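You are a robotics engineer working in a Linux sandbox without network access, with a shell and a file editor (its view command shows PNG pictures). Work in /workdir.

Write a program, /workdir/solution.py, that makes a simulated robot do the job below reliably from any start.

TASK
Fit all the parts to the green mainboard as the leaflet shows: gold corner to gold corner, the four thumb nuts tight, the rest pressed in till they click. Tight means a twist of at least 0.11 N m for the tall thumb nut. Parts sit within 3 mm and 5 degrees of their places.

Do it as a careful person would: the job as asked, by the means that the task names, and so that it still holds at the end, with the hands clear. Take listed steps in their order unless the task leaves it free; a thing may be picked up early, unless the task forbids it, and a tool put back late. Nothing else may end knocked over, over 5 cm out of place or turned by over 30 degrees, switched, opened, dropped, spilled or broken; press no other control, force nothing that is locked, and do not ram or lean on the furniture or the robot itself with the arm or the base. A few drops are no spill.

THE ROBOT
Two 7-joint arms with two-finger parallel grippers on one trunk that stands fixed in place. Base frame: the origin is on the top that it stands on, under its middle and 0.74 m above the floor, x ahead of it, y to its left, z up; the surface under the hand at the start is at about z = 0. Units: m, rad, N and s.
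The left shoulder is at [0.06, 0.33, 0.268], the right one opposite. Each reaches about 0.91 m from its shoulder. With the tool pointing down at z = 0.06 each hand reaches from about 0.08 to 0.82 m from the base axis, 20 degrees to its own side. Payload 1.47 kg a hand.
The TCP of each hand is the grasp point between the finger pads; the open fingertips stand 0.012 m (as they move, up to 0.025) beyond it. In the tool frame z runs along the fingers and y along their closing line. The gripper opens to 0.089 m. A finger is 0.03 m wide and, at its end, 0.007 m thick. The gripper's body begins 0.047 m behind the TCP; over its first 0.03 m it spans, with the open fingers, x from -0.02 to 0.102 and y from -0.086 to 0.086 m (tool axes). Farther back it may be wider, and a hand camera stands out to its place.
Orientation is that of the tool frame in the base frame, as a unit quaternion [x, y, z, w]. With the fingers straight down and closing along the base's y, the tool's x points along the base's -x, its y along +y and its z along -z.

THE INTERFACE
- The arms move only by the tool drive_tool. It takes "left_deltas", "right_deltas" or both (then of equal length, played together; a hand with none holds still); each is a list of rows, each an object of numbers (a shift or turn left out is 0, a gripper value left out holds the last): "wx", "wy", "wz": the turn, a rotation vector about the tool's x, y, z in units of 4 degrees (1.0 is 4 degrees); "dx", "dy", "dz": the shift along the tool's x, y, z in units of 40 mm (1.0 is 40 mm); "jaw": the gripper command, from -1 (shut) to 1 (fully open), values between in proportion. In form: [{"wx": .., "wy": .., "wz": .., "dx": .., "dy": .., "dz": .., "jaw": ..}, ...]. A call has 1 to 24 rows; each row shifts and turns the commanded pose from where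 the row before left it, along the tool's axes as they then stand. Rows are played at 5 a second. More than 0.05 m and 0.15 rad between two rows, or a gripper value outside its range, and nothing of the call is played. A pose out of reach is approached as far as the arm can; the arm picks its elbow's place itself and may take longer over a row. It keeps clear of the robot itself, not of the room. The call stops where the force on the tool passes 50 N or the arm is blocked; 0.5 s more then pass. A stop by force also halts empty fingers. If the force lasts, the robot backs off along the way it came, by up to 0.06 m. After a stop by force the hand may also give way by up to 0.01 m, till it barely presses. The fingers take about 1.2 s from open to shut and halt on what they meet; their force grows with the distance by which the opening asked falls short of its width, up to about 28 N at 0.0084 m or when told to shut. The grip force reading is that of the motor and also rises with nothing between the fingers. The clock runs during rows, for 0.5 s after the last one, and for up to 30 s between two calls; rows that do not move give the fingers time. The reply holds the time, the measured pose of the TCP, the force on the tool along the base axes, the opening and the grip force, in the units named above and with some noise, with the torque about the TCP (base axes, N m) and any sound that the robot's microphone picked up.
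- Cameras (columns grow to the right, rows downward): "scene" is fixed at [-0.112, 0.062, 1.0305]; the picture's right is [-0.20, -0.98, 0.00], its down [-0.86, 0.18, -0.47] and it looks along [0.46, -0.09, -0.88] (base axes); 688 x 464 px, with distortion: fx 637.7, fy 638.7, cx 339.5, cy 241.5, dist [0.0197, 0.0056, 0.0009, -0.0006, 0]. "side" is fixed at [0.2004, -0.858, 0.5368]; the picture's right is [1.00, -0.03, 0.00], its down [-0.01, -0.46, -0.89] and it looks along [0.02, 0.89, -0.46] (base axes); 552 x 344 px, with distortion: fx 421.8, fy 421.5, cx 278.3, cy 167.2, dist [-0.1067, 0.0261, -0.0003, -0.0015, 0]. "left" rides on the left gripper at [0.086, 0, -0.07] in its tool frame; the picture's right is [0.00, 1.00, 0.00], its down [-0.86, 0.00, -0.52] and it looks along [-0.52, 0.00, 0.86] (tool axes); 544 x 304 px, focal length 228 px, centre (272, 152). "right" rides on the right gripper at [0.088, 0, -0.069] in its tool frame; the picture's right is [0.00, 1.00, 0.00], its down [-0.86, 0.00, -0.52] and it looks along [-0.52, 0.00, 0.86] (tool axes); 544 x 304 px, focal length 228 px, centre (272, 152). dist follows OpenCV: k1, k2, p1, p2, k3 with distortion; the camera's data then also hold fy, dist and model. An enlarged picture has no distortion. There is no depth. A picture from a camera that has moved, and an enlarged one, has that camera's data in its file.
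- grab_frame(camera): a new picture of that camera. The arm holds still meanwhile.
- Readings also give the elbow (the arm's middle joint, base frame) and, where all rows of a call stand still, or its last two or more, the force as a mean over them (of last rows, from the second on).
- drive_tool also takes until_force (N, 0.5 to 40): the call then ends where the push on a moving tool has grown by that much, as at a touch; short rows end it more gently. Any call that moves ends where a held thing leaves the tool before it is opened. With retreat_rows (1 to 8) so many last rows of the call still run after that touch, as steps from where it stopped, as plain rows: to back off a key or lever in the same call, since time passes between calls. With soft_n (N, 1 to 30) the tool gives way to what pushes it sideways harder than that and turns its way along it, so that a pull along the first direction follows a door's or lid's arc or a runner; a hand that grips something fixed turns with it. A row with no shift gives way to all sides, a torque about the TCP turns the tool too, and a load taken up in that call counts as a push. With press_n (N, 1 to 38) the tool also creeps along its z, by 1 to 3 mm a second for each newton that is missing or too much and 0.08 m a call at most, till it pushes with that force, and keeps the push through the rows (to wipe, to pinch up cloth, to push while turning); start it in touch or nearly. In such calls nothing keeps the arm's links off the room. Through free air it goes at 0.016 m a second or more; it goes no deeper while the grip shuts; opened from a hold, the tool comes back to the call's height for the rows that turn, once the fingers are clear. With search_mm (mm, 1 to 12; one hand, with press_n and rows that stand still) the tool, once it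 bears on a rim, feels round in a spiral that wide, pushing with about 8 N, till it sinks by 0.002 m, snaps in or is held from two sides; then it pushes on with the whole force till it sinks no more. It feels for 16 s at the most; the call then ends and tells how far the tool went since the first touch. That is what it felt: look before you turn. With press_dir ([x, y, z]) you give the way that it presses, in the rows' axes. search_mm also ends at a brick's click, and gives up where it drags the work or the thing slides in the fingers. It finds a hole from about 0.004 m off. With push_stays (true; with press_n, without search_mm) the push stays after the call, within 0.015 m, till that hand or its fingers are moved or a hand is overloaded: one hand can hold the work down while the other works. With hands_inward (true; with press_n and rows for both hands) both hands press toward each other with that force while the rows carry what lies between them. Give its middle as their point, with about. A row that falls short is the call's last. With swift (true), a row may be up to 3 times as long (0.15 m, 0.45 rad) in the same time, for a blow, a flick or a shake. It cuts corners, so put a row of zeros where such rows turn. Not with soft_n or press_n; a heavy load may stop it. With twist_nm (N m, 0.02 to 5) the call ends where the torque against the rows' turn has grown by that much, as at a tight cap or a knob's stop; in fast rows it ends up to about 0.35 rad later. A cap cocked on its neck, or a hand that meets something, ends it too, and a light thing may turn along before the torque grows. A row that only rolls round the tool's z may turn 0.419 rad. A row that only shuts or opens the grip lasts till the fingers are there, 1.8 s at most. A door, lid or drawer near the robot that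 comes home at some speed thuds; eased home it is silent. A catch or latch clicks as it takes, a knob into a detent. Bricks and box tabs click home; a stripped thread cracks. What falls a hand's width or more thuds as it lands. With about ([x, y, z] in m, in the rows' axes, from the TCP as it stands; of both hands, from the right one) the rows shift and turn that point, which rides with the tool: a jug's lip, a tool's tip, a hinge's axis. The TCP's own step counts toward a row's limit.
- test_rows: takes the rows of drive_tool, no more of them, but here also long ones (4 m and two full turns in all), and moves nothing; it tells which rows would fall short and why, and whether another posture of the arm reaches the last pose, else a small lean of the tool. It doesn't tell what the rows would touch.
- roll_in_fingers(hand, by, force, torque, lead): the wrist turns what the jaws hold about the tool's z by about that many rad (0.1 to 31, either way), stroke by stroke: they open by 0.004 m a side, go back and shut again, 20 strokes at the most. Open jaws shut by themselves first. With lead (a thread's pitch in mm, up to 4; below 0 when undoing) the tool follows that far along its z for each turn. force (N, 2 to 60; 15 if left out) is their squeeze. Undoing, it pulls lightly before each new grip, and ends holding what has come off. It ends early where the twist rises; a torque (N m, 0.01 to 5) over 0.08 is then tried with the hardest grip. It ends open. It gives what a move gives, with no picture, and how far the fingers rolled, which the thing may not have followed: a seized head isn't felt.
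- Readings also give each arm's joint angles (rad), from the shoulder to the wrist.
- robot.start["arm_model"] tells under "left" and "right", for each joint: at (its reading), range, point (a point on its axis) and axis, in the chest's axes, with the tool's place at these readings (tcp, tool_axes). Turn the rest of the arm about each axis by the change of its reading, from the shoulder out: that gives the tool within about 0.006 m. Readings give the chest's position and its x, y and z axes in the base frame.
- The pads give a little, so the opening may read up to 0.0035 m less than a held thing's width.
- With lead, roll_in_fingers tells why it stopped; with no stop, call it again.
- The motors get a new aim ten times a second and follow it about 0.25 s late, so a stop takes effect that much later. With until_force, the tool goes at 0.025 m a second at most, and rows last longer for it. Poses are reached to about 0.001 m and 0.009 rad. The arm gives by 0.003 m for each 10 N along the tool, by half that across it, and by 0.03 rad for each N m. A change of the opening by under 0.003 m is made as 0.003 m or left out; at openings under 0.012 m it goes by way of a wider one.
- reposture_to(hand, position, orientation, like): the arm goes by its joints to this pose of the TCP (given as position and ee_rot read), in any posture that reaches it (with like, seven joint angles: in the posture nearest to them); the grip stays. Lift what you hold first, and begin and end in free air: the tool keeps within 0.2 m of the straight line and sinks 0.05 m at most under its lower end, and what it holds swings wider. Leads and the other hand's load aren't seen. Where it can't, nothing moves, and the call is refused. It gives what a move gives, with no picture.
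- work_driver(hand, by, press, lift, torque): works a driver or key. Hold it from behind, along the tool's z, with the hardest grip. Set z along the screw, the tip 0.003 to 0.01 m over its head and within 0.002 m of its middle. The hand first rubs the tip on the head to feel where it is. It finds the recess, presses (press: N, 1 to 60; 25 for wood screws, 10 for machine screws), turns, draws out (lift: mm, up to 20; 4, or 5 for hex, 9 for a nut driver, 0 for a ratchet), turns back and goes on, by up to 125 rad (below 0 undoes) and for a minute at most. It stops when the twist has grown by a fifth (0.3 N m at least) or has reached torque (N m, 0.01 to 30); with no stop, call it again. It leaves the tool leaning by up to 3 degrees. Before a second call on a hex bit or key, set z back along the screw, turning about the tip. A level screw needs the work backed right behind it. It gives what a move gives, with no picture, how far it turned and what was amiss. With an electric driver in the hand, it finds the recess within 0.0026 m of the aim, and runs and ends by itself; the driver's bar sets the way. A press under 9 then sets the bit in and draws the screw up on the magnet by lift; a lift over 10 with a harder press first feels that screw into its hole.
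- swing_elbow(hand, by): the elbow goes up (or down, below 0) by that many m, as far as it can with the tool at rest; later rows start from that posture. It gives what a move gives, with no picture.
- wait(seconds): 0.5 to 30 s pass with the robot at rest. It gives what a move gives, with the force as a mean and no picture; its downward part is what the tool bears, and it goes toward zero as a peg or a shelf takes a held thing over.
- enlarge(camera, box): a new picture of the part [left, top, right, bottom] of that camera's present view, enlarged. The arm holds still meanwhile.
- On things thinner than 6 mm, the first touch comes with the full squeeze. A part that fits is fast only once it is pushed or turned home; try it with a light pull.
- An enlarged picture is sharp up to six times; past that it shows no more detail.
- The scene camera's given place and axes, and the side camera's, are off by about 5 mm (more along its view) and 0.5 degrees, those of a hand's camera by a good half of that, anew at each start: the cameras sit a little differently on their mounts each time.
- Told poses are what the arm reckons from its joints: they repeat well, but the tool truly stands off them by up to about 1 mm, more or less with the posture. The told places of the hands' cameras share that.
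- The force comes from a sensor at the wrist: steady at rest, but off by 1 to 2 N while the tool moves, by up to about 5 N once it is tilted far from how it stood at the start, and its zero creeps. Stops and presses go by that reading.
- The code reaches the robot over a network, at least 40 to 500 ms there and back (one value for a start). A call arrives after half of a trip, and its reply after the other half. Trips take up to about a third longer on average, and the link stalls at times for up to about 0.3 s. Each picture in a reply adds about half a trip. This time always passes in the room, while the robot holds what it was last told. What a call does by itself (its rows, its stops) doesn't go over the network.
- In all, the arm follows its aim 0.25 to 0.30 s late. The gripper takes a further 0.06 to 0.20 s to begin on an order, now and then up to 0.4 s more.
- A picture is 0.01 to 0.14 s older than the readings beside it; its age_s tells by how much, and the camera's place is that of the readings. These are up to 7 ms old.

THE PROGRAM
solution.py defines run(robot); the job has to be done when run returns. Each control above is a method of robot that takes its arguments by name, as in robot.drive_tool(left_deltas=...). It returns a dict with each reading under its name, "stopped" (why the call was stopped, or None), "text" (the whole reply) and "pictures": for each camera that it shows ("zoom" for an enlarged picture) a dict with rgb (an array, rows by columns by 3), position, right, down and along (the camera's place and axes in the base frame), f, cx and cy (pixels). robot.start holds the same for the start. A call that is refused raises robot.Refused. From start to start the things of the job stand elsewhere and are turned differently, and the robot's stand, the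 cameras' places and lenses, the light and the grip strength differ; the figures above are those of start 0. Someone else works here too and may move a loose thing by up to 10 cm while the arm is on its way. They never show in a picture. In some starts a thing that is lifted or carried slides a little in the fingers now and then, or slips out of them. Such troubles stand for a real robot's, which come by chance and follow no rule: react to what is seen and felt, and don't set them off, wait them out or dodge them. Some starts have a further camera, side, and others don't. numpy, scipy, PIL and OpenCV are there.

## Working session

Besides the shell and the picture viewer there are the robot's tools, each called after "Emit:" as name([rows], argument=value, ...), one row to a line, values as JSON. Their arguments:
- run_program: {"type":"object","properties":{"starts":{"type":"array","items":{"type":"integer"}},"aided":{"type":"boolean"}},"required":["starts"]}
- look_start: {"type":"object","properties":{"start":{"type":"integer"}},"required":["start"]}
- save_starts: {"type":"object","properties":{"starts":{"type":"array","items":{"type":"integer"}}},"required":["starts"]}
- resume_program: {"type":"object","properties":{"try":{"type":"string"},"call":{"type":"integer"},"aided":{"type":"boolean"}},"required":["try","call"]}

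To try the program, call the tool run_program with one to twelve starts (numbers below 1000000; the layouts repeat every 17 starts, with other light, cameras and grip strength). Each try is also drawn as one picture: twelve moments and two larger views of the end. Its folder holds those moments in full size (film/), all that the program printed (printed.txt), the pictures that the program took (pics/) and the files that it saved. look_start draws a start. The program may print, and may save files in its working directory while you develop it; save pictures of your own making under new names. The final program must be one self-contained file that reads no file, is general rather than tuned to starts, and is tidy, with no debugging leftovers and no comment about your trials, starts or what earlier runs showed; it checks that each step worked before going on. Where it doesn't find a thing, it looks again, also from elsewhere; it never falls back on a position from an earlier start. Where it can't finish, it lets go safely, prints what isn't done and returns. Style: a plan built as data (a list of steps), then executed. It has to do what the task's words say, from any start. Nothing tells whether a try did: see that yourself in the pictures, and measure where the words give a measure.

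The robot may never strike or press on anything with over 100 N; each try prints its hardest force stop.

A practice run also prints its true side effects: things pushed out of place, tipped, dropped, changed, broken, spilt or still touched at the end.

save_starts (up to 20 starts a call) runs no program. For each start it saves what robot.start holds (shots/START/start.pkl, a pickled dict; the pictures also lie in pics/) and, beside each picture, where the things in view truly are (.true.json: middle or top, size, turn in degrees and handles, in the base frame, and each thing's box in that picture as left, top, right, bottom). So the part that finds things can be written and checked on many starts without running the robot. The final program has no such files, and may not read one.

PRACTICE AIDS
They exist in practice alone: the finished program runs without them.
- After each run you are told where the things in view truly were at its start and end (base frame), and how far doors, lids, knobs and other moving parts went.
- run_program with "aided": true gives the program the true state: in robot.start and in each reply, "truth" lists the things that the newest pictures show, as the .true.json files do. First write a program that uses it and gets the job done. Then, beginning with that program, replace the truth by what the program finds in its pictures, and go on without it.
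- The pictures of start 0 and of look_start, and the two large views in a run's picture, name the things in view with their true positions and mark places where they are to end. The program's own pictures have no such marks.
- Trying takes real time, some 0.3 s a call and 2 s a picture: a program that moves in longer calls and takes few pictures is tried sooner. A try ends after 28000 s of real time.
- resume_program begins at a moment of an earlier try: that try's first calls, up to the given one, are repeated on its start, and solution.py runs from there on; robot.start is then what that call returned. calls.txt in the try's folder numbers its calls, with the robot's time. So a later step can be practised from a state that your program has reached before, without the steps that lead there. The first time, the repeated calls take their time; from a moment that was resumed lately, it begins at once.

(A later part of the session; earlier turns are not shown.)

```bash
cd /workdir && sed -n 1,260p solution.py
```

```text
import heapq
import itertools
import re
from contextlib import suppress
from copy import copy
from dataclasses import dataclass, replace
from functools import cached_property, lru_cache, partial
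from types import SimpleNamespace

import cv2
import numpy as np
from scipy.optimize import least_squares
from scipy.sparse.csgraph import dijkstra
from scipy.spatial import KDTree
from scipy.spatial.transform import Rotation


# ---------------------------------------------------------------------------
# Geometry. Lengths are in mm throughout; poses are 4 x 4 matrices.
# ---------------------------------------------------------------------------

X, Y, Z = np.eye(3)


def pose(R=None, p=(0, 0, 0)):
    T = np.eye(4)
    if R is not None:
        T[:3, :3] = R
    T[:3, 3] = p
    return T


def shift(x=0.0, y=0.0, z=0.0):
    return pose(None, (x, y, z))


def rotation(axis, degrees):
    return Rotation.from_rotvec(np.radians(degrees) * np.asarray(axis, float)).as_matrix()


def turn(axis, degrees):
    return pose(rotation(axis, degrees))


def inverse(T):
    return pose(T[:3, :3].T, -T[:3, :3].T @ T[:3, 3])


def apply(T, points):
    return np.asarray(points, float) @ T[:3, :3].T + T[:3, 3]


def step_pose(v):
    """The pose of a shift v[:3] and a rotation vector v[3:]."""
    return pose(Rotation.from_rotvec(v[3:6]).as_matrix(), v[:3])


def rotvec(R):
    return Rotation.from_matrix(R).as_rotvec()


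def angle_between(A, B):
    return np.degrees(np.linalg.norm(rotvec(A[:3, :3].T @ B[:3, :3])))


def distance(A, B):
    return np.linalg.norm(A[:3, 3] - B[:3, 3])


def dot(a, b):
    return np.einsum("...i,...i", a, b)


def length(v):
    return np.sqrt(dot(v, v))


def unit(v):
    v = np.asarray(v, float)
    return v / (length(v)[..., None] + 1e-12)


def lattice(*ticks):
    return np.stack(np.meshgrid(*ticks), -1).reshape(-1, len(ticks))


def bounds_of(points, margin):
    columns = np.ascontiguousarray(points.reshape(-1, 3).T)
    return columns.min(1) - margin, columns.max(1) + margin


def shuffled(values):
    return np.random.default_rng(0).permutation(values)


def box(x0, x1, y0, y1, z0, z1, colour=""):
    return (x0, x1, y0, y1, z0, z1, colour, False)


def block(x, y, wide, deep, z0, z1, colour=""):
    return box(x - wide / 2, x + wide / 2, y - deep / 2, y + deep / 2, z0, z1, colour)


def rod(x, y, diameter, z0, z1, colour=""):
    return block(x, y, diameter, diameter, z0, z1, colour)[:-1] + (True,)


def frame(x, y, wide, deep, wall, z0, z1, colour):
    """Four walls round an opening."""
    a, b = (wide - wall) / 2, (deep - wall) / 2
    return ([block(x + s * a, y, wall, deep, z0, z1, colour) for s in (-1, 1)]
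            + [block(x, y + s * b, wide, wall, z0, z1, colour) for s in (-1, 1)])


class Shape:
    """A union of boxes and upright rods, with sample points along its edges.

    A finned shape is a box with a plain underside, in which the fins count less than its outline.
    """

    def __init__(self, solids, step=2.0, finned=False):
        self.solids = list(solids)
        bounds = np.array([s[:6] for s in solids], float).reshape(-1, 3, 2)
        self.mid = bounds.mean(2)
        self.half = (bounds[:, :, 1] - bounds[:, :, 0]) / 2
        self.colour = np.array([s[6] for s in solids])
        self.round = np.array([s[7] for s in solids])
        self.low, self.high = bounds[:, :, 0].min(0), bounds[:, :, 1].max(0)
        self.centre, self.extent = (self.low + self.high) / 2, self.high - self.low
        self.radius = length(self.extent) / 2
        self.step, self.finned = step, finned

    def distances(self, points, which=slice(None)):
        """Signed distance of each point from each solid."""
        x, y, z = (np.abs(points[..., i, None] - self.mid[which, i]) for i in range(3))
        is_round = self.round[which]
        if is_round.any():
            x, y = np.where(is_round, np.sqrt(x * x + y * y), x), np.where(is_round, -1e3, y)
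        x, y, z = (d - half for d, half in zip((x, y, z), self.half[which].T))
        outside = np.sqrt(sum(np.maximum(d, 0) ** 2 for d in (x, y, z)))
        return outside + np.minimum(np.maximum(np.maximum(x, y), z), 0)

    def distance(self, points):
        return self.distances(points).min(-1)

    def hides(self, points, eye):
        """Whether the shape stands between each point and the eye."""
        if not len(points):
            return np.zeros(0, bool)
        middle = points.mean(0)
        sight, towards = eye - middle, self.mid - middle
        aside = towards - np.clip(towards @ sight / (sight @ sight), 0, 1)[:, None] * sight
        k = length(aside) < length(self.half) + length(points - middle).max()
        if not k.any():
            return np.zeros(len(points), bool)
        half, is_round = self.half[k], self.round[k]
        o = points[:, None] - self.mid[k]
        d = (eye - points + 1e-9)[:, None]
        enter, leave = np.zeros(o.shape[:2]), np.ones(o.shape[:2])
        for i in range(3):
            a, b = (-half[:, i] - o[..., i]) / d[..., i], (half[:, i] - o[..., i]) / d[..., i]
            enter, leave = np.maximum(enter, np.minimum(a, b)), np.minimum(leave, np.maximum(a, b))
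        if is_round.any():
            o, d = o[:, is_round, :2], d[..., :2]
            dd, od = dot(d, d), dot(o, d)
            root = np.sqrt(np.maximum(od ** 2 - dd * (dot(o, o) - half[is_round, 0] ** 2), 0))
            enter[:, is_round] = np.maximum(enter[:, is_round], (-od - root) / dd)
            leave[:, is_round] = np.minimum(leave[:, is_round], (-od + root) / dd)
        return (leave > enter).any(1)

    def _along(self, extent):
        n = max(1, int(round(extent / self.step)))
        return (np.arange(n) + 0.5) / n * 2 - 1

    @cached_property
    def edges(self):
        """Points on the edges in random order, with both face normals and a way out.

        Where like edges crowd together, as on fins, they are sampled more thinly.
        """
        rows = []
        for k, half in enumerate(self.half):
            if self.round[k]:
                a = np.pi * self._along(max(2 * np.pi * half[0], 10 * self.step))
                rows += [(k, r + s * Z, r, s * Z) for s in (-1, 1)
                         for r in np.outer(np.cos(a), X) + np.outer(np.sin(a), Y)]
                continue
            for i, (t, m, n) in enumerate(((X, Y, Z), (Y, Z, X), (Z, X, Y))):
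                if 2 * half[i] > 0.45 * self.step:
                    rows += [(k, u * t + a * m + b * n, a * m, b * n) for a in (-1, 1)
                             for b in (-1, 1) for u in self._along(2 * half[i])]
        k, u, m, n = (np.array(column) for column in zip(*rows))
        points = self.mid[k] + self.half[k] * u
        alike = self.colour[k][:, None] == self.colour
        beside = [self.distances(points + 0.12 * s * (m - n)) < 0 for s in (1, -1)]
        buried = self.distance(points + 0.12 * (m + n)) < 0
        filled = [b.any(1) for b in beside]
        seam = ((beside[0] | beside[1]) & alike).any(1) & (filled[0] ^ filled[1]) & ~buried
        keep = np.flatnonzero(~seam & ~(buried & filled[0] & filled[1]))
        lines = np.c_[points, 99 * np.abs(np.cross(m, n)), 99 * (m + n)][keep]
        crowd = KDTree(lines).query_ball_point(lines, 9, return_length=True) * self.step / 18
        if self.finned:
            on_sides = np.abs(points[keep] - self.centre) > self.extent / 2 - 0.05
            crowd = np.where(on_sides.sum(1) > 1, 1, 2 * crowd)
        keep = shuffled(keep[shuffled(len(keep)) * crowd < 1.3 * len(keep)])
        out = np.where(buried[:, None], np.where(filled[0][:, None], n - m, m - n), m + n)
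        return points[keep], np.cross(m, n)[keep], out[keep], m[keep], n[keep]

    def outline(self, eye, most):
        """About that many edge points seen from eye, with their directions and weights."""
        points, tangent, out, m, n = (column[:2 * most] for column in self.edges)
        sight = unit(eye - points)
        facing = np.minimum(dot(m, sight), dot(n, sight))
        columns = [(points, tangent, out, np.where(facing < 0, 1.0, np.minimum(3 * facing, 0.6)))]
        for j in np.flatnonzero(self.round & (self.half[:, 2] > 0.3)):
            v = (eye - self.mid[j])[:2]
            spread = np.arccos(min(1.0, self.half[j, 0] / (np.hypot(*v) + 1e-9)))
            heights = self._along(2 * self.half[j, 2] * len(points) / len(self.edges[0]))
            a = np.repeat(np.arctan2(v[1], v[0]) + np.array([-spread, spread]), len(heights))
            r = np.stack([np.cos(a), np.sin(a), 0 * a], 1)
            up = np.outer(np.r_[heights, heights], Z)
            columns.append((self.mid[j] + self.half[j] * (r + up), 0 * r + Z, r, np.ones(len(r))))
        points, tangent, out, weight = (np.concatenate(column) for column in zip(*columns))
        seen = ~self.hides(points + 0.06 * out, eye)
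        return points[seen], tangent[seen], weight[seen]

    def strokes(self, eye):
        """Pairs of points: short lines that make up the edges seen from eye."""
        points, tangent, _ = self.outline(eye, len(self.edges[0]))
        return points[:, None] + tangent[:, None] * [[-self.step], [self.step]]

    def bulk(self, eye):
        """How large the shape looks from eye, as a weight of about 1."""
        faces = np.prod(self.extent) / self.extent
        return (faces @ np.abs(unit(eye - self.centre)) / np.linalg.norm(faces)) ** 0.3

    def patches(self, eye, most):
        """Up to that many surface points seen from eye, with their colours and weights."""
        points, colours, normals = (column[:4 * most] for column in self.skin)
        facing = dot(normals, unit(eye - points))
        seen = np.flatnonzero(facing > 0.15)
        seen = seen[~self.hides(points[seen] + 0.05 * normals[seen], eye)][:most]
        return points[seen], colours[seen], facing[seen]

    @cached_property
    def skin(self):
        """Points on the surface with their colours and normals, the rare colours early."""
        rows = []
        for k, (mid, half) in enumerate(zip(self.mid, self.half)):
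            ticks = [h * self._along(2 * h) for h in half]
            for i, axis in enumerate((X, Y, Z)):
                for s in (-1, 1):
                    face = ticks[:i] + [[s * half[i]]] + ticks[i + 1:]
                    p = lattice(*face)
                    normal = np.tile(s * axis, (len(p), 1))
                    if self.round[k]:
                        p[:, :2] = unit(p[:, :2]) * np.abs(p[:, :2]).max(1, keepdims=True)
                        normal = normal if i == 2 else unit(p * [1, 1, 0])
                    rows.append((mid + p, np.full(len(p), k), normal))
        points, k, normals = (np.concatenate(column) for column in zip(*rows))
```

```bash
cd /workdir && sed -n '2560,2889p' solution.py
```

```text
            options += [laying(spot, level, yaw, cost + abs(yaw) / 400) for yaw in range(-135, 181, 45)]
    best = choose(options)
    if best is None:
        raise Setback(f"no place to put the {part.kind.name} down")
    hand.enter(shift(z=30) @ best.T, best.joints, Z)
    hand.advance(shift(z=12) @ best.T)
    hand.advance(shift(z=-8) @ best.T, step=2.0, until_force=3.0)
    part.moves += 1
    hand.let_go(opening_for(hand.span, 8))


def fetch(bench, step):
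    """Find a part for the step and pick it up; one that has got onto the board comes first."""
    if bench.traces or not bench.loose(step.kind):
        search(bench, lambda: bench.missing(step.kind) == 0)
    parts = sorted(bench.loose(step.kind), key=lambda p: distance(p.pose, seats(bench, step)[0]))
    if not parts:
        raise Setback(f"the {step.kind.name} is not to be found")
    parts = [p for p in parts if bench.level(p.centre) == PCB_TOP][:1] or parts
    grasp = len(parts) > 1 and plan_pick(bench, parts, step)
    part = grasp.sites[0].parts[0] if grasp else parts[bench.rng.integers(len(parts))]
    hand = grasp.hand if grasp else nearer_hand(bench, part.centre)
    hand.other.stand_by()
    examine(hand, part)
    if in_socket(bench, part, step) and not part.astray:
        part.step = step
        return
    grasp = plan_pick(bench, [part], step)
    if grasp is None:
        part.misses += 1
        raise Setback(f"the fingers cannot get at the {part.kind.name}")
    pick_up(grasp)
    if grasp.approach.askew:
        put_down(grasp.hand)
        raise Setback(f"the {part.kind.name} had to be moved to a place with more room")


# ---------------------------------------------------------------------------
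# Putting parts into their sockets, and fastening them
# ---------------------------------------------------------------------------

TIGHT = 0.18
THREAD_PITCH = 0.8


def socket_depth(step):
    return step.kind.mouth - step.seat[2]


def nearest_seat(bench, part, step):
    return min(seats(bench, step), key=lambda T: angle_between(T, part.pose))


def misfit(bench, part, step):
    """How far the part is from its place: sideways, upward, and in degrees."""
    seat = nearest_seat(bench, part, step)
    offset = part.pose[:3, 3] - seat[:3, 3]
    angle = angle_between(seat, part.pose) if step.kind.symmetry else lean(-part.pose)
    return length(offset[:2]), offset[2], angle


def in_socket(bench, part, step):
    aside, high, angle = misfit(bench, part, step)
    return aside < 3 and -3 < high < max(socket_depth(step) - 1.5, 3.0) and angle < 12


def board_views(bench, part):
    """Both hands' pictures of the part, squared up with the board round it."""
    views, pivot = both_views(bench, part), shift(*part.pose[:2, 3], PCB_TOP)
    for view in views:
        T = fit(BOARD, bench.board, [view], (0.8, 0.8, 0.6, 0.15, 0.15, 0.15), (1.5, 1.0, 0.6, 0.4),
                [(p.kind.body, p.pose) for p in bench.parts], pivot, 2000)
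        view.T = bench.board @ inverse(T) @ view.T
    return views


def watch(hand, part, seat, joints):
    """Have the other hand's camera watch the part from the side as it goes down to the seat."""
    body = part.kind.body
    points = shuffled(body.wire[body.wire[:, 2] < body.low[2] + 16])[:20]
    target = np.vstack([apply(part.pose, points), apply(shift(z=8) @ seat, points)])
    find_view(hand.other, target, frame_size(part.kind), [hand.pose @ LENS], 55, [part], 260.0,
              hand.balls_at(hand.joints, joints))


def push(hand, part, forces, floor):
    """Push the part down ever harder, with the hand at the floor at most, till it clicks.

    A loaded arm gives way outward from its base, so the push leans toward the base.
    """
    inward = unit((SHOULDER[hand.side] - hand.pose[:3, 3]) * [1, 1, 0])
    for force in forces:
        if not part.fast:
            way = 0.25 * force * inward - (max(hand.pose[2, 3] - floor, 0) + 0.7 * force + 3) * Z
            hand.slide(shift(*way) @ hand.aim, step=0.8, until_force=force)
            if distance(hand.aim, hand.pose) > 2:
                hand.slide(hand.pose, step=4.0)


def line_up(hand, point):
    """Nudge the hand sideways till its part is right over the point."""
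    for _ in range(4):
        miss = (point - hand.held.pose[:3, 3])[:2]
        if length(miss) > 0.35:
            hand.advance(shift(*0.7 * miss) @ hand.aim, step=1.0)


def insert(grasp, step):
    """Bring the held part into its socket, push it home if it is to click, and let go."""
    hand, site, depth = grasp.hand, grasp.sites[0], socket_depth(step)
    bench, part, seat = hand.bench, hand.held, site.T

    def over(height):
        return shift(z=height) @ seat @ inverse(hand.hold)

    hand.enter(over(depth + 15), grasp.joints[0], Z)
    watch(hand, part, seat, grasp.joints[0])
    inspect(hand, both_views(bench, part), True)
    opening = site.exact(inverse(hand.hold), hand.span)[1] or opening_for(hand.span, 2.5)
    hand.adjust(over(part.pose[2, 3] - seat[2, 3]))
    part.step, part.fast, part.astray = step, False, False
    for attempt in range(5):
        hand.adjust(over(depth + 4))
        inspect(hand, board_views(bench, part), attempt > 0)
        hand.adjust(over(depth + 2), step=1.0)
        spiral = rotation(Z, 137 * attempt + 60 * hand.setbacks) @ X * 0.5 * np.sqrt(attempt)
        line_up(hand, seat[:3, 3] + spiral)
        hand.advance(shift(z=-depth - 8) @ hand.aim, step=0.8, until_force=6.0)
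        aside, high, _ = misfit(bench, part, step)
        if step.fastening == "click":
            if aside < 2.2 and high < depth + 3.6:
                push(hand, part, (15, 22, 29)[:2 + (attempt > 2)], over(0)[2, 3])
            if part.fast:
                break
            inspect(hand, board_views(bench, part), True)
            aside, high, _ = misfit(bench, part, step)
        if aside < 3 and high < max(depth - 2.2, 2.8):
            break
        hand.slide(shift(z=max(depth + 4 - high, 3)) @ hand.aim, step=2.0)
    else:
        hand.withdraw(20, Z)
        raise Setback(f"the {part.kind.name} does not go in")
    hand.let_go(opening)


def deliver(bench, step):
    """Take the part that a hand holds to its socket, by way of the other hand if need be."""
    for _ in range(2):
        hand = next(h for h in bench.hands if h.held)
        if step.kind is BEEPER and plan_seating(hand, step):
            show_plug(hand)
        grasp = plan_seating(hand, step)
        if grasp:
            return insert(grasp, step)
        grasp = plan_taking(hand, step)
        if grasp is None:
            break
        hand_over(hand, step, grasp)
    put_down(next(h for h in bench.hands if h.held))
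    raise Setback(f"the {step.kind.name} has been put down, to be taken anew")


def come_over(bench, part, span, depth):
    """Bring a hand over the seated part, upright; the hand, and its pose with the tips so deep."""
    body, seat = part.kind.body, nearest_seat(bench, part, part.step)
    top = max(s[5] for s in body.solids if s[0] < 0 < s[1] and s[2] < 0 < s[3])
    site = Site(bench, [part], shift(z=misfit(bench, part, part.step)[1]) @ seat, (5.0,), {})
    long_way = np.eye(3)[body.extent[:2].argmax()]
    options = []
    for yaw, hand in itertools.product(range(0, 360, 30), bench.hands):
        R = rotation(Z, yaw) @ rotation(X, 180)
        a = Approach(R, span, span, np.array([[0, 0, top - depth + tip(span)]]), np.zeros(1), np.zeros(1))
        options.append(grasping(hand, a, a.costs + (span == 0) * (1 - abs(R[:, 1] @ long_way)), [site]))
    grasp = choose(options)
    if grasp is None:
        raise Setback(f"no hand can get at the seated {part.kind.name}")
    hand, T = grasp.hand, site.T @ grasp.G
    hand.set_opening(span and grasp.openings[0])
    hand.enter(shift(z=depth + 15) @ T, grasp.joints[0], Z)
    return hand, T


def press_home(bench, part):
    """Press on the part with the shut fingers till it clicks."""
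    hand, T = come_over(bench, part, 0.0, 0.0)
    hand.advance(shift(z=4) @ T)
    hand.advance(shift(z=-8) @ T, step=0.8, until_force=5.0)
    push(hand, part, (15, 24, 34), T[2, 3] - max(misfit(bench, part, part.step)[1], 0))
    hand.withdraw(STANDOFF, Z)
    return hand


def screw_down(bench, part):
    """Turn the nut till it is tight."""
    hand, T = come_over(bench, part, 20.0, 11.0)
    stops = []
    for _ in range(6 * hand.advance(T)):
        reply = bench.call("roll_in_fingers", hand=hand.side, by=25.0, torque=TIGHT, lead=THREAD_PITCH)
        hand.settle(reply, hand.pose)
        stops.append("torque asked" in (reply["stopped"] or ""))
        if stops[-2:] == [True, True] or reply["stopped"] and not stops[-1]:
            break
    part.fast |= stops[-2:] == [True, True]
    hand.withdraw(STANDOFF, Z)
    return hand


def close_in(bench, part):
    """Bring both hands' cameras to a part at its socket."""
    hand = nearer_hand(bench, part.centre)
    hand.other.stand_by()
    target = apply(part.pose, shuffled(part.kind.body.wire)[:30])
    find_view(hand, target, frame_size(part.kind), but=[part])
    watch(hand, part, part.pose, hand.joints)


def check(bench, part):
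    """See that the part is in its socket; tell whether it is right down in its place."""
    shape, others, views = part.kind.shape, bench.things([part]), board_views(bench, part)
    seat = nearest_seat(bench, part, part.step)
    clear = partial(clarity, shape, views=views, others=others)
    part.pose = max((fit(shape, T, views, (1, 1, 1.5, 2, 2, 2), (1.5, 1.0, 0.6, 0.4), others)
                     for T in (seat, part.pose)), key=clear)
    if clear(part.pose) < SURE:
        part.pose = polish(shape, part.pose, views, others, bench.rng)[1]
    if not part.fast:
        part.pose = marked_way(part.kind, part.pose, views, others)
    aside, high, angle = misfit(bench, part, part.step)
    if clear(part.pose) > PLAUSIBLE and in_socket(bench, part, part.step):
        return aside < 2.2 and high < 1.5 and angle < 4
    if part.fast:
        part.pose = seat
        return False
    part.step = None
    raise Setback(f"the {part.kind.name} does not sit in its place")


def fasten(bench, part):
    """Make sure that the part is in its place, and fast; if it will not go home, it is astray."""
    fastening = part.step.fastening
    for tries_left in (2, 1, 0):
        down = check(bench, part)
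        part.fast |= down and fastening == "lay"
        if part.fast and (down or fastening != "screw" or not tries_left):
            return
        if tries_left:
            hand = (screw_down if fastening == "screw" else press_home)(bench, part)
            watch(hand, part, part.pose, hand.joints)
    part.step, part.astray = None, True
    raise Setback(f"the {part.kind.name} does not go home")


# ---------------------------------------------------------------------------
# Carrying the plan out
# ---------------------------------------------------------------------------

ATTEMPTS = 8
ROUNDS = 2


def get_clear(bench, wholly):
    """After a setback, take the hands back into free air, or wholly out of the way."""
    for hand in bench.hands:
        hand.setbacks += 1
        if hand.held:
            hand.held.step = None
        with suppress(Setback):
            if hand.clearance(hand.joints[None])[0] < 0:
                hand.withdraw(20, Z if hand.held and not hand.other.held else None)
    for hand in bench.hands * wholly:
        with suppress(Setback):
            if not hand.held:
                hand.stand_by()


def fit_part(bench, step):
    """Take the step up from wherever it stands, and bring it to its end."""
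    holder = next((hand for hand in bench.hands if hand.held), None)
    if holder and (holder.setbacks > 2 or holder.held.kind is not step.kind):
        put_down(holder)
    if not any(hand.held for hand in bench.hands) and not bench.placed(step):
        fetch(bench, step)
    if any(hand.held for hand in bench.hands):
        deliver(bench, step)
    else:
        close_in(bench, bench.placed(step))
    fasten(bench, bench.placed(step))


def persevere(bench, action):
    """Do the action, again after each setback; tell whether it was done."""
    for attempt in range(ATTEMPTS):
        try:
            action()
            return True
        except Setback as setback:
            print(f"setback: {setback}")
            get_clear(bench, attempt > 0)
    return False


def undone(bench, steps):
    return [step for step in steps if not (bench.placed(step) and bench.placed(step).fast)]


def carry_out(bench, steps):
    """Do the steps, picture by picture; what fails is tried again after its picture's other steps."""
    for picture in sorted({step.picture for step in steps}):
        due = [step for step in steps if step.picture <= picture]
        for _ in range(ROUNDS):
            for step in undone(bench, due):
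                if bench.overview is None or len(bench.parts) == len(PLAN):
                    with suppress(Setback):
                        bench.overview = overview(bench)
                persevere(bench, partial(fit_part, bench, step))
        if undone(bench, due):
            break


def run(robot):
    bench = Bench(robot)
    if persevere(bench, partial(get_bearings, bench)):
        persevere(bench, partial(search, bench, lambda: len(bench.parts) == len(PLAN)))
        carry_out(bench, PLAN)
    for hand in bench.hands:
        persevere(bench, lambda: hand.held and put_down(hand))
    for hand in bench.hands:
        persevere(bench, hand.stand_by)
    names = [step.kind.name for step in undone(bench, PLAN)]
    print("not done: " + ", ".join(names) if names else "all parts are fitted")
```

Emit:
run_program(starts=[110,111,112,113,114,115,116,117,118,119])

```text
start 110: the program ran to its end; ended at 2642 s after 1120 calls; force stops 0; side effects: none; picture: runs/026_start110/film.png
truly, at the start (base frame, m): copper heat sink middle [0.177, -0.193, 0.021], turned 56.0 degrees; new processor middle [0.24, 0.299, 0.024], turned -90.0 degrees; tall thumb nut middle [0.146, -0.3, 0.009], turned 86.0 degrees; tall thumb nut middle [0.139, -0.054, 0.009], turned 41.0 degrees; tall thumb nut middle [0.241, -0.294, 0.02], turned -136.0 degrees; tall thumb nut middle [0.164, -0.006, 0.009], turned 165.0 degrees; red memory stick middle [0.272, 0.172, 0.028], turned -90.0 degrees; red memory stick middle [0.272, 0.2, 0.028], turned -90.0 degrees; red memory stick middle [0.272, 0.228, 0.028], turned -90.0 degrees; red memory stick middle [0.272, 0.256, 0.028], turned -90.0 degrees; graphics card middle [0.373, 0.24, 0.047], turned -90.0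 degrees; network card middle [0.453, 0.294, 0.018], turned 109.0 degrees; narrow heat sink middle [0.458, -0.179, 0.006], turned -90.0 degrees; blue heat sink middle [0.345, -0.264, 0.02], turned -90.0 degrees; boot module middle [0.405, -0.164, 0.031], turned -90.0 degrees; security module middle [0.454, -0.29, 0.01], turned -101.0 degrees
truly, at the end (base frame, m): copper heat sink middle [0.28, -0.021, 0.051], turned -90.0 degrees; new processor middle [0.28, -0.021, 0.034], turned -91.0 degrees; tall thumb nut middle [0.251, -0.055, 0.064], turned 28.0 degrees; tall thumb nut middle [0.309, 0.013, 0.064], turned 174.0 degrees; tall thumb nut middle [0.309, -0.055, 0.064], turned -110.0 degrees; tall thumb nut middle [0.251, 0.013, 0.064], turned 18.0 degrees; red memory stick middle [0.282, 0.067, 0.045], turned -90.0 degrees; red memory stick middle [0.282, 0.091, 0.045], turned -90.0 degrees; red memory stick middle [0.282, 0.115, 0.045], turned -90.0 degrees; red memory stick middle [0.282, 0.043, 0.045], turned -90.0 degrees; graphics card middle [0.35, -0.04, 0.064], turned -90.0 degrees; network card middle [0.389, -0.073, 0.059], turned -90.0 degrees; narrow heat sink middle [0.221, -0.021, 0.04], turned 90.0 degrees; blue heat sink middle [0.386, 0.061, 0.039], turned -90.0 degrees; boot module middle [0.376, 0.11, 0.048], turned 91.0 degrees; security module middle [0.417, -0.042, 0.044], turned -87.0 degrees
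setback: the fingers did not get round the thumb nut
setback: the fingers did not get round the thumb nut
setback: the fingers did not get round the thumb nut
setback: the fingers did not get round the thumb nut
setback: the thumb nut is not where it was seen
setback: the thumb nut is not where it was seen
setback: the fingers did not get round the thumb nut
setback: the fingers did not get round the thumb nut
setback: the fingers did not get round the thumb nut
setback: the security module slipped out of the fingers
setback: the security module had to be moved to a place with more room
setback: the part has turned in the fingers
setback: the beeper has been put down, to be taken anew
all parts are fitted

start 111: the program ran to its end; ended at 2690 s after 1082 calls; force stops 0; side effects: none; picture: runs/026_start111/film.png
truly, at the start (base frame, m): copper heat sink middle [0.215, -0.138, 0.027], turned -90.0 degrees; new processor middle [0.19, 0.349, 0.024], turned -90.0 degrees; tall thumb nut middle [0.229, -0.215, 0.02], turned -104.0 degrees; tall thumb nut middle [0.121, -0.185, 0.009], turned -54.0 degrees; tall thumb nut middle [0.139, -0.23, 0.02], turned -109.0 degrees; tall thumb nut middle [0.092, -0.141, 0.009], turned 8.0 degrees; red memory stick middle [0.222, 0.222, 0.028], turned -90.0 degrees; red memory stick middle [0.222, 0.25, 0.028], turned -90.0 degrees; red memory stick middle [0.222, 0.278, 0.028], turned -90.0 degrees; red memory stick middle [0.222, 0.306, 0.028], turned -90.0 degrees; graphics card middle [0.323, 0.29, 0.047], turned -90.0 degrees; network card middle [0.371, 0.286, 0.042], turned -90.0 degrees; narrow heat sink middle [0.409, -0.134, 0.012], turned -61.0 degrees; blue heat sink middle [0.295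, -0.214, 0.02], turned -90.0 degrees; boot module middle [0.355, -0.114, 0.031], turned -90.0 degrees; security module middle [0.317, -0.114, 0.015], turned 29.0 degrees
truly, at the end (base frame, m): copper heat sink middle [0.23, 0.028, 0.051], turned -90.0 degrees; tall thumb nut middle [0.201, -0.006, 0.064], turned -142.0 degrees; tall thumb nut middle [0.201, 0.062, 0.064], turned -155.0 degrees; tall thumb nut middle [0.259, 0.062, 0.064], turned -102.0 degrees; tall thumb nut middle [0.259, -0.006, 0.064], turned -28.0 degrees; red memory stick middle [0.232, 0.092, 0.045], turned -90.0 degrees; red memory stick middle [0.232, 0.116, 0.045], turned -90.0 degrees; red memory stick middle [0.232, 0.164, 0.045], turned -90.0 degrees; red memory stick middle [0.232, 0.14, 0.045], turned -90.0 degrees; graphics card middle [0.3, 0.01, 0.064], turned -90.0 degrees; network card middle [0.339, -0.023, 0.059], turned -90.0 degrees; narrow heat sink middle [0.171, 0.028, 0.04], turned 90.0 degrees; blue heat sink middle [0.336, 0.11, 0.039], turned 90.0 degrees; boot module middle [0.325, 0.159, 0.048], turned -90.0 degrees; security module middle [0.367, 0.009, 0.045], turned 90.0 degrees; licence key middle [0.364, 0.055, 0.052], turned -90.0 degrees
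setback: no room for the right hand to come near
setback: no room for the right hand to come near
setback: no room for the right hand to come near
setback: no room for the right hand to come near
setback: no room for the right hand to come near
setback: no room for the right hand to come near
setback: no room for the right hand to come near
setback: no room for the right hand to come near
setback: no room for the right hand to come near
setback: no room for the right hand to come near
setback: the left arm has taken another posture than planned
setback: the fingers did not get round the memory stick
all parts are fitted

start 112: the program ran to its end; ended at 2193 s after 873 calls; force stops 0; side effects: none; picture: runs/026_start112/film.png
truly, at the start (base frame, m): copper heat sink middle [0.265, -0.238, 0.027], turned -90.0 degrees; new processor middle [0.24, 0.249, 0.024], turned -90.0 degrees; tall thumb nut middle [0.167, -0.282, 0.009], turned 4.0 degrees; tall thumb nut middle [0.238, -0.321, 0.02], turned 117.0 degrees; tall thumb nut middle [0.285, -0.306, 0.031], turned -90.0 degrees; tall thumb nut middle [0.159, -0.341, 0.009], turned 168.0 degrees; red memory stick middle [0.272, 0.122, 0.028], turned -90.0 degrees; red memory stick middle [0.272, 0.15, 0.028], turned -90.0 degrees; red memory stick middle [0.272, 0.178, 0.028], turned -90.0 degrees; red memory stick middle [0.272, 0.206, 0.028], turned -90.0 degrees; graphics card middle [0.373, 0.19, 0.047], turned -90.0 degrees; network card middle [0.48, 0.187, 0.01], turned -114.0 degrees; narrow heat sink middle [0.451, -0.312, 0.014], turned -110.0 degrees; blue heat sink middle [0.347, -0.235, 0.02], turned -55.0 degrees; boot module middle [0.405, -0.214, 0.031], turned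 -90.0 degrees; security module middle [0.452, -0.205, 0.012], turned 91.0 degrees
truly, at the end (base frame, m): copper heat sink middle [0.279, -0.072, 0.051], turned -90.0 degrees; tall thumb nut middle [0.251, -0.106, 0.064], turned 54.0 degrees; tall thumb nut middle [0.309, -0.038, 0.064], turned -8.0 degrees; tall thumb nut middle [0.251, -0.038, 0.064], turned -131.0 degrees; tall thumb nut middle [0.309, -0.106, 0.064], turned -3.0 degrees; red memory stick middle [0.282, -0.008, 0.045], turned -90.0 degrees; red memory stick middle [0.282, 0.064, 0.045], turned -90.0 degrees; red memory stick middle [0.282, 0.016, 0.045], turned -90.0 degrees; red memory stick middle [0.282, 0.04, 0.045], turned -90.0 degrees; graphics card middle [0.35, -0.09, 0.064], turned -90.0 degrees; network card middle [0.389, -0.123, 0.059], turned -89.0 degrees; narrow heat sink middle [0.221, -0.072, 0.04], turned 90.0 degrees; blue heat sink middle [0.386, 0.01, 0.039], turned -90.0 degrees; boot module middle [0.375, 0.06, 0.049], turned -88.0 degrees; security module middle [0.417, -0.092, 0.045], turned 92.0 degrees; licence key middle [0.414, -0.046, 0.052], turned -89.0 degrees
setback: the part has turned in the fingers
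all parts are fitted

start 113: the program ran to its end; ended at 2554 s after 949 calls; force stops 0; side effects: none; picture: runs/026_start113/film.png
truly, at the start (base frame, m): copper heat sink middle [0.265, -0.088, 0.027], turned -90.0 degrees; new processor middle [0.24, 0.399, 0.024], turned -90.0 degrees; tall thumb nut middle [0.298, -0.229, 0.01], turned -86.0 degrees; tall thumb nut middle [0.298, -0.156, 0.02], turned 155.0 degrees; tall thumb nut middle [0.134, -0.195, 0.009], turned 116.0 degrees; tall thumb nut middle [0.14, -0.013, 0.009], turned -104.0 degrees; red memory stick middle [0.272, 0.272, 0.028], turned -90.0 degrees; red memory stick middle [0.272, 0.3, 0.028], turned -90.0 degrees; red memory stick middle [0.272, 0.328, 0.028], turned -90.0 degrees; red memory stick middle [0.272, 0.356, 0.028], turned -90.0 degrees; graphics card middle [0.453, 0.413, 0.021], turned 133.0 degrees; network card middle [0.448, 0.294, 0.02], turned 76.0 degrees; narrow heat sink middle [0.367, -0.078, 0.016], turned 60.0 degrees; blue heat sink middle [0.441, -0.15, 0.02], turned 99.0 degrees; boot module middle [0.405, -0.064, 0.031], turned -90.0 degrees; security module middle [0.361, -0.144, 0.015], turned -136.0 degrees
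truly, at the end (base frame, m): copper heat sink middle [0.278, 0.079, 0.051], turned -90.0 degrees; tall thumb nut middle [0.25, 0.045, 0.064], turned 38.0 degrees; tall thumb nut middle [0.308, 0.112, 0.064], turned -69.0 degrees; tall thumb nut middle [0.308, 0.044, 0.064], turned -167.0 degrees; tall thumb nut middle [0.25, 0.113, 0.064], turned 35.0 degrees; red memory stick middle [0.282, 0.143, 0.045], turned -90.0 degrees; red memory stick middle [0.282, 0.191, 0.045], turned -90.0 degrees; red memory stick middle [0.282, 0.215, 0.045], turned -90.0 degrees; red memory stick middle [0.282, 0.167, 0.045], turned -90.0 degrees; graphics card middle [0.349, 0.06, 0.064], turned -90.0 degrees; network card middle [0.388, 0.026, 0.059], turned -90.0 degrees; narrow heat sink middle [0.22, 0.079, 0.04], turned -90.0 degrees; blue heat sink middle [0.386, 0.16, 0.039], turned 90.0 degrees; boot module middle [0.376, 0.209, 0.048], turned -90.0 degrees; security module middle [0.416, 0.059, 0.045], turned 90.0 degrees; licence key middle [0.413, 0.103, 0.052], turned -89.0 degrees
setback: the fingers cannot get at the thumb nut
all parts are fitted

start 114: the program ran to its end; ended at 3013 s after 1189 calls; force stops 0; side effects: none; picture: runs/026_start114/film.png
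truly, at the start (base frame, m): copper heat sink middle [0.215, -0.138, 0.027], turned -90.0 degrees; new processor middle [0.19, 0.349, 0.024], turned -90.0 degrees; tall thumb nut middle [0.239, -0.241, 0.02], turned -132.0 degrees; tall thumb nut middle [0.089, -0.052, 0.009], turned -118.0 degrees; tall thumb nut middle [0.217, -0.276, 0.013], turned -128.0 degrees; tall thumb nut middle [0.117, -0.172, 0.009], turned -29.0 degrees; red memory stick middle [0.222, 0.222, 0.028], turned -90.0 degrees; red memory stick middle [0.222, 0.25, 0.028], turned -90.0 degrees; red memory stick middle [0.222, 0.278, 0.028], turned -90.0 degrees; red memory stick middle [0.222, 0.306, 0.028], turned -90.0 degrees; graphics card middle [0.323, 0.29, 0.047], turned -90.0 degrees; network card middle [0.389, 0.34, 0.02], turned -41.0 degrees; narrow heat sink middle [0.295, -0.134, 0.021], turned -90.0 degrees; blue heat sink middle [0.393, -0.189, 0.02], turned 70.0 degrees; boot module middle [0.355, -0.114, 0.031], turned -90.0 degrees; security module middle [0.312, -0.193, 0.015], turned -62.0 degrees
truly, at the end (base frame, m): copper heat sink middle [0.229, 0.028, 0.051], turned -90.0 degrees; tall thumb nut middle [0.201, 0.062, 0.064], turned 71.0 degrees; tall thumb nut middle [0.201, -0.006, 0.064], turned 113.0 degrees; tall thumb nut middle [0.259, 0.062, 0.064], turned 28.0 degrees; tall thumb nut middle [0.259, -0.006, 0.064], turned -75.0 degrees; red memory stick middle [0.231, 0.092, 0.045], turned -90.0 degrees; red memory stick middle [0.231, 0.116, 0.045], turned -90.0 degrees; red memory stick middle [0.231, 0.14, 0.045], turned -90.0 degrees; red memory stick middle [0.231, 0.164, 0.045], turned -90.0 degrees; graphics card middle [0.3, 0.01, 0.064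], turned -90.0 degrees; network card middle [0.339, -0.023, 0.059], turned -90.0 degrees; narrow heat sink middle [0.171, 0.027, 0.04], turned -90.0 degrees; blue heat sink middle [0.335, 0.111, 0.039], turned 91.0 degrees; boot module middle [0.325, 0.16, 0.049], turned -89.0 degrees; security module middle [0.367, 0.009, 0.044], turned -87.0 degrees; licence key middle [0.364, 0.054, 0.052], turned -90.0 degrees
setback: the thumb nut is no longer as it was seen
setback: the thumb nut is not where it was seen
setback: the hands cannot meet
setback: the part has turned in the fingers
setback: the thumb nut does not sit in its place
setback: the thumb nut is not where it was seen
setback: the thumb nut is not where it was seen
setback: the thumb nut is not where it was seen
setback: the thumb nut is not where it was seen
setback: no room for the right hand to come near
setback: the licence key slipped out of the fingers
all parts are fitted

start 115: the program ran to its end; ended at 2656 s after 1123 calls; force stops 0; side effects: none; picture: runs/026_start115/film.png
truly, at the start (base frame, m): copper heat sink middle [0.146, -0.195, 0.015], turned 110.0 degrees; new processor middle [0.24, 0.399, 0.024], turned -90.0 degrees; tall thumb nut middle [0.245, -0.242, 0.01], turned -66.0 degrees; tall thumb nut middle [0.142, -0.046, 0.009], turned 59.0 degrees; tall thumb nut middle [0.192, -0.052, 0.02], turned 94.0 degrees; tall thumb nut middle [0.272, -0.055, 0.02], turned -169.0 degrees; red memory stick middle [0.272, 0.272, 0.028], turned -90.0 degrees; red memory stick middle [0.272, 0.3, 0.028], turned -90.0 degrees; red memory stick middle [0.272, 0.328, 0.028], turned -90.0 degrees; red memory stick middle [0.272, 0.356, 0.028], turned -90.0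 degrees; graphics card middle [0.451, 0.434, 0.019], turned -12.0 degrees; network card middle [0.421, 0.336, 0.042], turned -90.0 degrees; narrow heat sink middle [0.345, -0.084, 0.021], turned -90.0 degrees; blue heat sink middle [0.348, -0.18, 0.02], turned -14.0 degrees; boot module middle [0.405, -0.064, 0.031], turned -90.0 degrees; security module middle [0.432, -0.163, 0.015], turned 18.0 degrees
truly, at the end (base frame, m): copper heat sink middle [0.279, 0.078, 0.051], turned 90.0 degrees; new processor middle [0.28, 0.078, 0.034], turned -90.0 degrees; tall thumb nut middle [0.309, 0.112, 0.064], turned 53.0 degrees; tall thumb nut middle [0.251, 0.112, 0.064], turned 99.0 degrees; tall thumb nut middle [0.309, 0.044, 0.064], turned -112.0 degrees; tall thumb nut middle [0.251, 0.044, 0.064], turned -54.0 degrees; red memory stick middle [0.282, 0.142, 0.045], turned -90.0 degrees; red memory stick middle [0.282, 0.166, 0.045], turned -90.0 degrees; red memory stick middle [0.282, 0.19, 0.045], turned -90.0 degrees; red memory stick middle [0.282, 0.214, 0.045], turned -90.0 degrees; graphics card middle [0.35, 0.06, 0.064], turned -90.0 degrees; network card middle [0.389, 0.027, 0.059], turned -90.0 degrees; narrow heat sink middle [0.221, 0.078, 0.04], turned -90.0 degrees; blue heat sink middle [0.386, 0.16, 0.039], turned -90.0 degrees; boot module middle [0.375, 0.209, 0.048], turned -89.0 degrees; security module middle [0.417, 0.058, 0.044], turned 92.0 degrees
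setback: the security module has shifted in the fingers
setback: the security module has been put down, to be taken anew
setback: the beeper does not go in
setback: the fingers did not get round the graphics card
setback: the fingers did not get round the graphics card
all parts are fitted

start 116: the program ran to its end; ended at 2352 s after 957 calls; force stops 0; side effects: none; picture: runs/026_start116/film.png
truly, at the start (base frame, m): copper heat sink middle [0.265, -0.138, 0.027], turned -90.0 degrees; new processor middle [0.24, 0.349, 0.024], turned -90.0 degrees; tall thumb nut middle [0.166, -0.087, 0.009], turned -168.0 degrees; tall thumb nut middle [0.188, -0.18, 0.014], turned -144.0 degrees; tall thumb nut middle [0.175, -0.14, 0.01], turned -157.0 degrees; tall thumb nut middle [0.161, -0.271, 0.009], turned 123.0 degrees; red memory stick middle [0.272, 0.222, 0.028], turned -90.0 degrees; red memory stick middle [0.272, 0.25, 0.028], turned -90.0 degrees; red memory stick middle [0.272, 0.278, 0.028], turned -90.0 degrees; red memory stick middle [0.272, 0.306, 0.028], turned -90.0 degrees; graphics card middle [0.451, 0.377, 0.02], turned -51.0 degrees; network card middle [0.421, 0.286, 0.042], turned -90.0 degrees; narrow heat sink middle [0.351, -0.111, 0.016], turned 27.0 degrees; blue heat sink middle [0.365, -0.235, 0.02], turned 105.0 degrees; boot module middle [0.405, -0.114, 0.031], turned -90.0 degrees; security module middle [0.352, -0.162, 0.015], turned -107.0 degrees
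truly, at the end (base frame, m): copper heat sink middle [0.279, 0.029, 0.051], turned -90.0 degrees; new processor middle [0.28, 0.028, 0.034], turned -90.0 degrees; tall thumb nut middle [0.251, 0.062, 0.064], turned 29.0 degrees; tall thumb nut middle [0.309, 0.062, 0.064], turned 96.0 degrees; tall thumb nut middle [0.251, -0.006, 0.064], turned 75.0 degrees; tall thumb nut middle [0.309, -0.006, 0.064], turned -129.0 degrees; red memory stick middle [0.282, 0.116, 0.045], turned -90.0 degrees; red memory stick middle [0.282, 0.092, 0.045], turned -90.0 degrees; red memory stick middle [0.282, 0.14, 0.045], turned -90.0 degrees; red memory stick middle [0.282, 0.164, 0.045], turned -90.0 degrees; graphics card middle [0.35, 0.009, 0.064], turned -90.0 degrees; network card middle [0.389, -0.024, 0.059], turned -90.0 degrees; narrow heat sink middle [0.221, 0.028, 0.04], turned 90.0 degrees; blue heat sink middle [0.386, 0.11, 0.039], turned 90.0 degrees; boot module middle [0.376, 0.159, 0.048], turned -91.0 degrees; security module middle [0.417, 0.008, 0.044], turned -89.0 degrees
setback: the thumb nut does not sit in its place
setback: the fingers did not get round the graphics card
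all parts are fitted

start 117: the program ran to its end; ended at 3549 s after 1266 calls; force stops 0; side effects: none; picture: runs/026_start117/film.png
truly, at the start (base frame, m): copper heat sink middle [0.265, -0.088, 0.027], turned -90.0 degrees; new processor middle [0.24, 0.399, 0.024], turned -90.0 degrees; tall thumb nut middle [0.161, -0.068, 0.009], turned 16.0 degrees; tall thumb nut middle [0.179, -0.117, 0.01], turned -152.0 degrees; tall thumb nut middle [0.185, -0.224, 0.009], turned 119.0 degrees; tall thumb nut middle [0.183, -0.161, 0.01], turned 171.0 degrees; red memory stick middle [0.272, 0.272, 0.028], turned -90.0 degrees; red memory stick middle [0.272, 0.3, 0.028], turned -90.0 degrees; red memory stick middle [0.272, 0.328, 0.028], turned -90.0 degrees; red memory stick middle [0.272, 0.356, 0.028], turned -90.0 degrees; graphics card middle [0.373, 0.34, 0.047], turned -90.0 degrees; network card middle [0.439, 0.408, 0.02], turned 123.0 degrees; narrow heat sink middle [0.336, -0.104, 0.016], turned -57.0 degrees; blue heat sink middle [0.34, -0.192, 0.02], turned 35.0 degrees; boot module middle [0.405, -0.064, 0.031], turned -90.0 degrees; security module middle [0.437, -0.177, 0.015], turned -111.0 degrees
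truly, at the end (base frame, m): copper heat sink middle [0.279, 0.078, 0.051], turned -90.0 degrees; new processor middle [0.28, 0.078, 0.034], turned -90.0 degrees; tall thumb nut middle [0.309, 0.112, 0.064], turned 71.0 degrees; tall thumb nut middle [0.251, 0.112, 0.064], turned -146.0 degrees; tall thumb nut middle [0.309, 0.044, 0.064], turned 174.0 degrees; tall thumb nut middle [0.251, 0.044, 0.064], turned 42.0 degrees; red memory stick middle [0.282, 0.142, 0.045], turned -90.0 degrees; red memory stick middle [0.282, 0.214, 0.045], turned -90.0 degrees; red memory stick middle [0.282, 0.19, 0.045], turned -90.0 degrees; red memory stick middle [0.282, 0.166, 0.045], turned -90.0 degrees; graphics card middle [0.35, 0.06, 0.064], turned -90.0 degrees; network card middle [0.439, 0.408, 0.02], turned 123.0 degrees; narrow heat sink middle [0.221, 0.078, 0.04], turned -90.0 degrees; blue heat sink middle [0.386, 0.16, 0.039], turned 90.0 degrees; boot module middle [0.376, 0.209, 0.048], turned -90.0 degrees; security module middle [0.416, 0.058, 0.044], turned -90.0 degrees
setback: the thumb nut has been put down, to be taken anew
setback: the thumb nut has been put down, to be taken anew
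setback: no room for the right hand to come near
setback: no room for the right hand to come near
setback: no room for the right hand to come near
setback: no room for the right hand to come near
setback: the security module had to be moved to a place with more room
setback: the fingers cannot get at the network card
setback: the fingers cannot get at the network card
setback: the fingers cannot get at the network card
setback: the fingers cannot get at the network card
setback: the fingers cannot get at the network card
setback: the fingers cannot get at the network card
setback: the fingers cannot get at the network card
setback: the fingers cannot get at the network card
setback: the fingers cannot get at the network card
setback: the fingers cannot get at the network card
setback: the network card is not where it was seen
setback: the fingers cannot get at the network card
setback: the fingers cannot get at the network card
setback: the fingers cannot get at the network card
setback: the fingers cannot get at the network card
setback: the fingers cannot get at the network card
not done: network card

start 118: the program ran to its end; ended at 2375 s after 929 calls; force stops 0; side effects: none; picture: runs/026_start118/film.png
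truly, at the start (base frame, m): copper heat sink middle [0.265, -0.188, 0.027], turned -90.0 degrees; new processor middle [0.24, 0.299, 0.024], turned -90.0 degrees; tall thumb nut middle [0.143, -0.135, 0.009], turned -108.0 degrees; tall thumb nut middle [0.146, -0.18, 0.009], turned -152.0 degrees; tall thumb nut middle [0.157, -0.24, 0.009], turned -45.0 degrees; tall thumb nut middle [0.199, -0.174, 0.02], turned 115.0 degrees; red memory stick middle [0.272, 0.172, 0.028], turned -90.0 degrees; red memory stick middle [0.272, 0.2, 0.028], turned -90.0 degrees; red memory stick middle [0.272, 0.228, 0.028], turned -90.0 degrees; red memory stick middle [0.272, 0.256, 0.028], turned -90.0 degrees; graphics card middle [0.373, 0.24, 0.047], turned -90.0 degrees; network card middle [0.421, 0.236, 0.042], turned -90.0 degrees; narrow heat sink middle [0.351, -0.225, 0.016], turned 127.0 degrees; blue heat sink middle [0.451, -0.167, 0.018], turned -67.0 degrees; boot module middle [0.405, -0.164, 0.031], turned -90.0 degrees; security module middle [0.428, -0.295, 0.015], turned 174.0 degrees
truly, at the end (base frame, m): copper heat sink middle [0.279, -0.021, 0.051], turned -90.0 degrees; tall thumb nut middle [0.309, 0.013, 0.064], turned 19.0 degrees; tall thumb nut middle [0.309, -0.055, 0.064], turned -125.0 degrees; tall thumb nut middle [0.251, -0.055, 0.064], turned -95.0 degrees; tall thumb nut middle [0.251, 0.013, 0.064], turned 5.0 degrees; red memory stick middle [0.282, 0.115, 0.045], turned -90.0 degrees; red memory stick middle [0.282, 0.091, 0.045], turned -90.0 degrees; red memory stick middle [0.282, 0.067, 0.045], turned -90.0 degrees; red memory stick middle [0.282, 0.043, 0.045], turned -90.0 degrees; graphics card middle [0.35, -0.04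, 0.064], turned -90.0 degrees; network card middle [0.389, -0.073, 0.059], turned -90.0 degrees; narrow heat sink middle [0.221, -0.021, 0.04], turned -90.0 degrees; blue heat sink middle [0.386, 0.061, 0.039], turned 90.0 degrees; boot module middle [0.376, 0.11, 0.048], turned -89.0 degrees; security module middle [0.416, -0.041, 0.044], turned -89.0 degrees; licence key middle [0.414, 0.004, 0.052], turned -90.0 degrees
setback: the fingers did not get round the security module
setback: the fingers did not get round the security module
setback: the security module had to be moved to a place with more room
setback: the security module is not where it was seen
setback: the security module had to be moved to a place with more room
setback: the beeper is not where it was seen
all parts are fitted

start 119: the program ran to its end; ended at 2311 s after 955 calls; force stops 0; side effects: none; picture: runs/026_start119/film.png
truly, at the start (base frame, m): copper heat sink middle [0.164, -0.263, 0.017], turned 95.0 degrees; new processor middle [0.24, 0.299, 0.024], turned -90.0 degrees; tall thumb nut middle [0.271, -0.314, 0.015], turned -42.0 degrees; tall thumb nut middle [0.203, -0.19, 0.02], turned 176.0 degrees; tall thumb nut middle [0.163, -0.057, 0.009], turned -141.0 degrees; tall thumb nut middle [0.251, -0.204, 0.02], turned 10.0 degrees; red memory stick middle [0.272, 0.172, 0.028], turned -90.0 degrees; red memory stick middle [0.272, 0.2, 0.028], turned -90.0 degrees; red memory stick middle [0.272, 0.228, 0.028], turned -90.0 degrees; red memory stick middle [0.272, 0.256, 0.028], turned -90.0 degrees; graphics card middle [0.373, 0.24, 0.047], turned -90.0 degrees; network card middle [0.448, 0.299, 0.02], turned 6.0 degrees; narrow heat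 sink middle [0.333, -0.175, 0.016], turned -13.0 degrees; blue heat sink middle [0.345, -0.264, 0.02], turned -90.0 degrees; boot module middle [0.405, -0.164, 0.031], turned -90.0 degrees; security module middle [0.438, -0.245, 0.015], turned 121.0 degrees
truly, at the end (base frame, m): copper heat sink middle [0.279, -0.022, 0.051], turned -90.0 degrees; tall thumb nut middle [0.308, -0.055, 0.064], turned 171.0 degrees; tall thumb nut middle [0.309, 0.013, 0.064], turned -65.0 degrees; tall thumb nut middle [0.251, 0.013, 0.064], turned 40.0 degrees; tall thumb nut middle [0.25, -0.055, 0.064], turned 175.0 degrees; red memory stick middle [0.282, 0.091, 0.045], turned -90.0 degrees; red memory stick middle [0.282, 0.115, 0.045], turned -90.0 degrees; red memory stick middle [0.282, 0.043, 0.045], turned -90.0 degrees; red memory stick middle [0.282, 0.067, 0.045], turned -90.0 degrees; graphics card middle [0.35, -0.04, 0.064], turned -90.0 degrees; network card middle [0.388, -0.073, 0.059], turned -90.0 degrees; narrow heat sink middle [0.221, -0.021, 0.04], turned 90.0 degrees; blue heat sink middle [0.386, 0.06, 0.039], turned -90.0 degrees; boot module middle [0.376, 0.11, 0.049], turned 90.0 degrees; security module middle [0.417, -0.042, 0.044], turned -90.0 degrees; licence key middle [0.413, 0.004, 0.052], turned -89.0 degrees
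setback: the part has turned in the fingers
setback: the copper heat sink has been put down, to be taken anew
setback: the security module has been put down, to be taken anew
all parts are fitted
```

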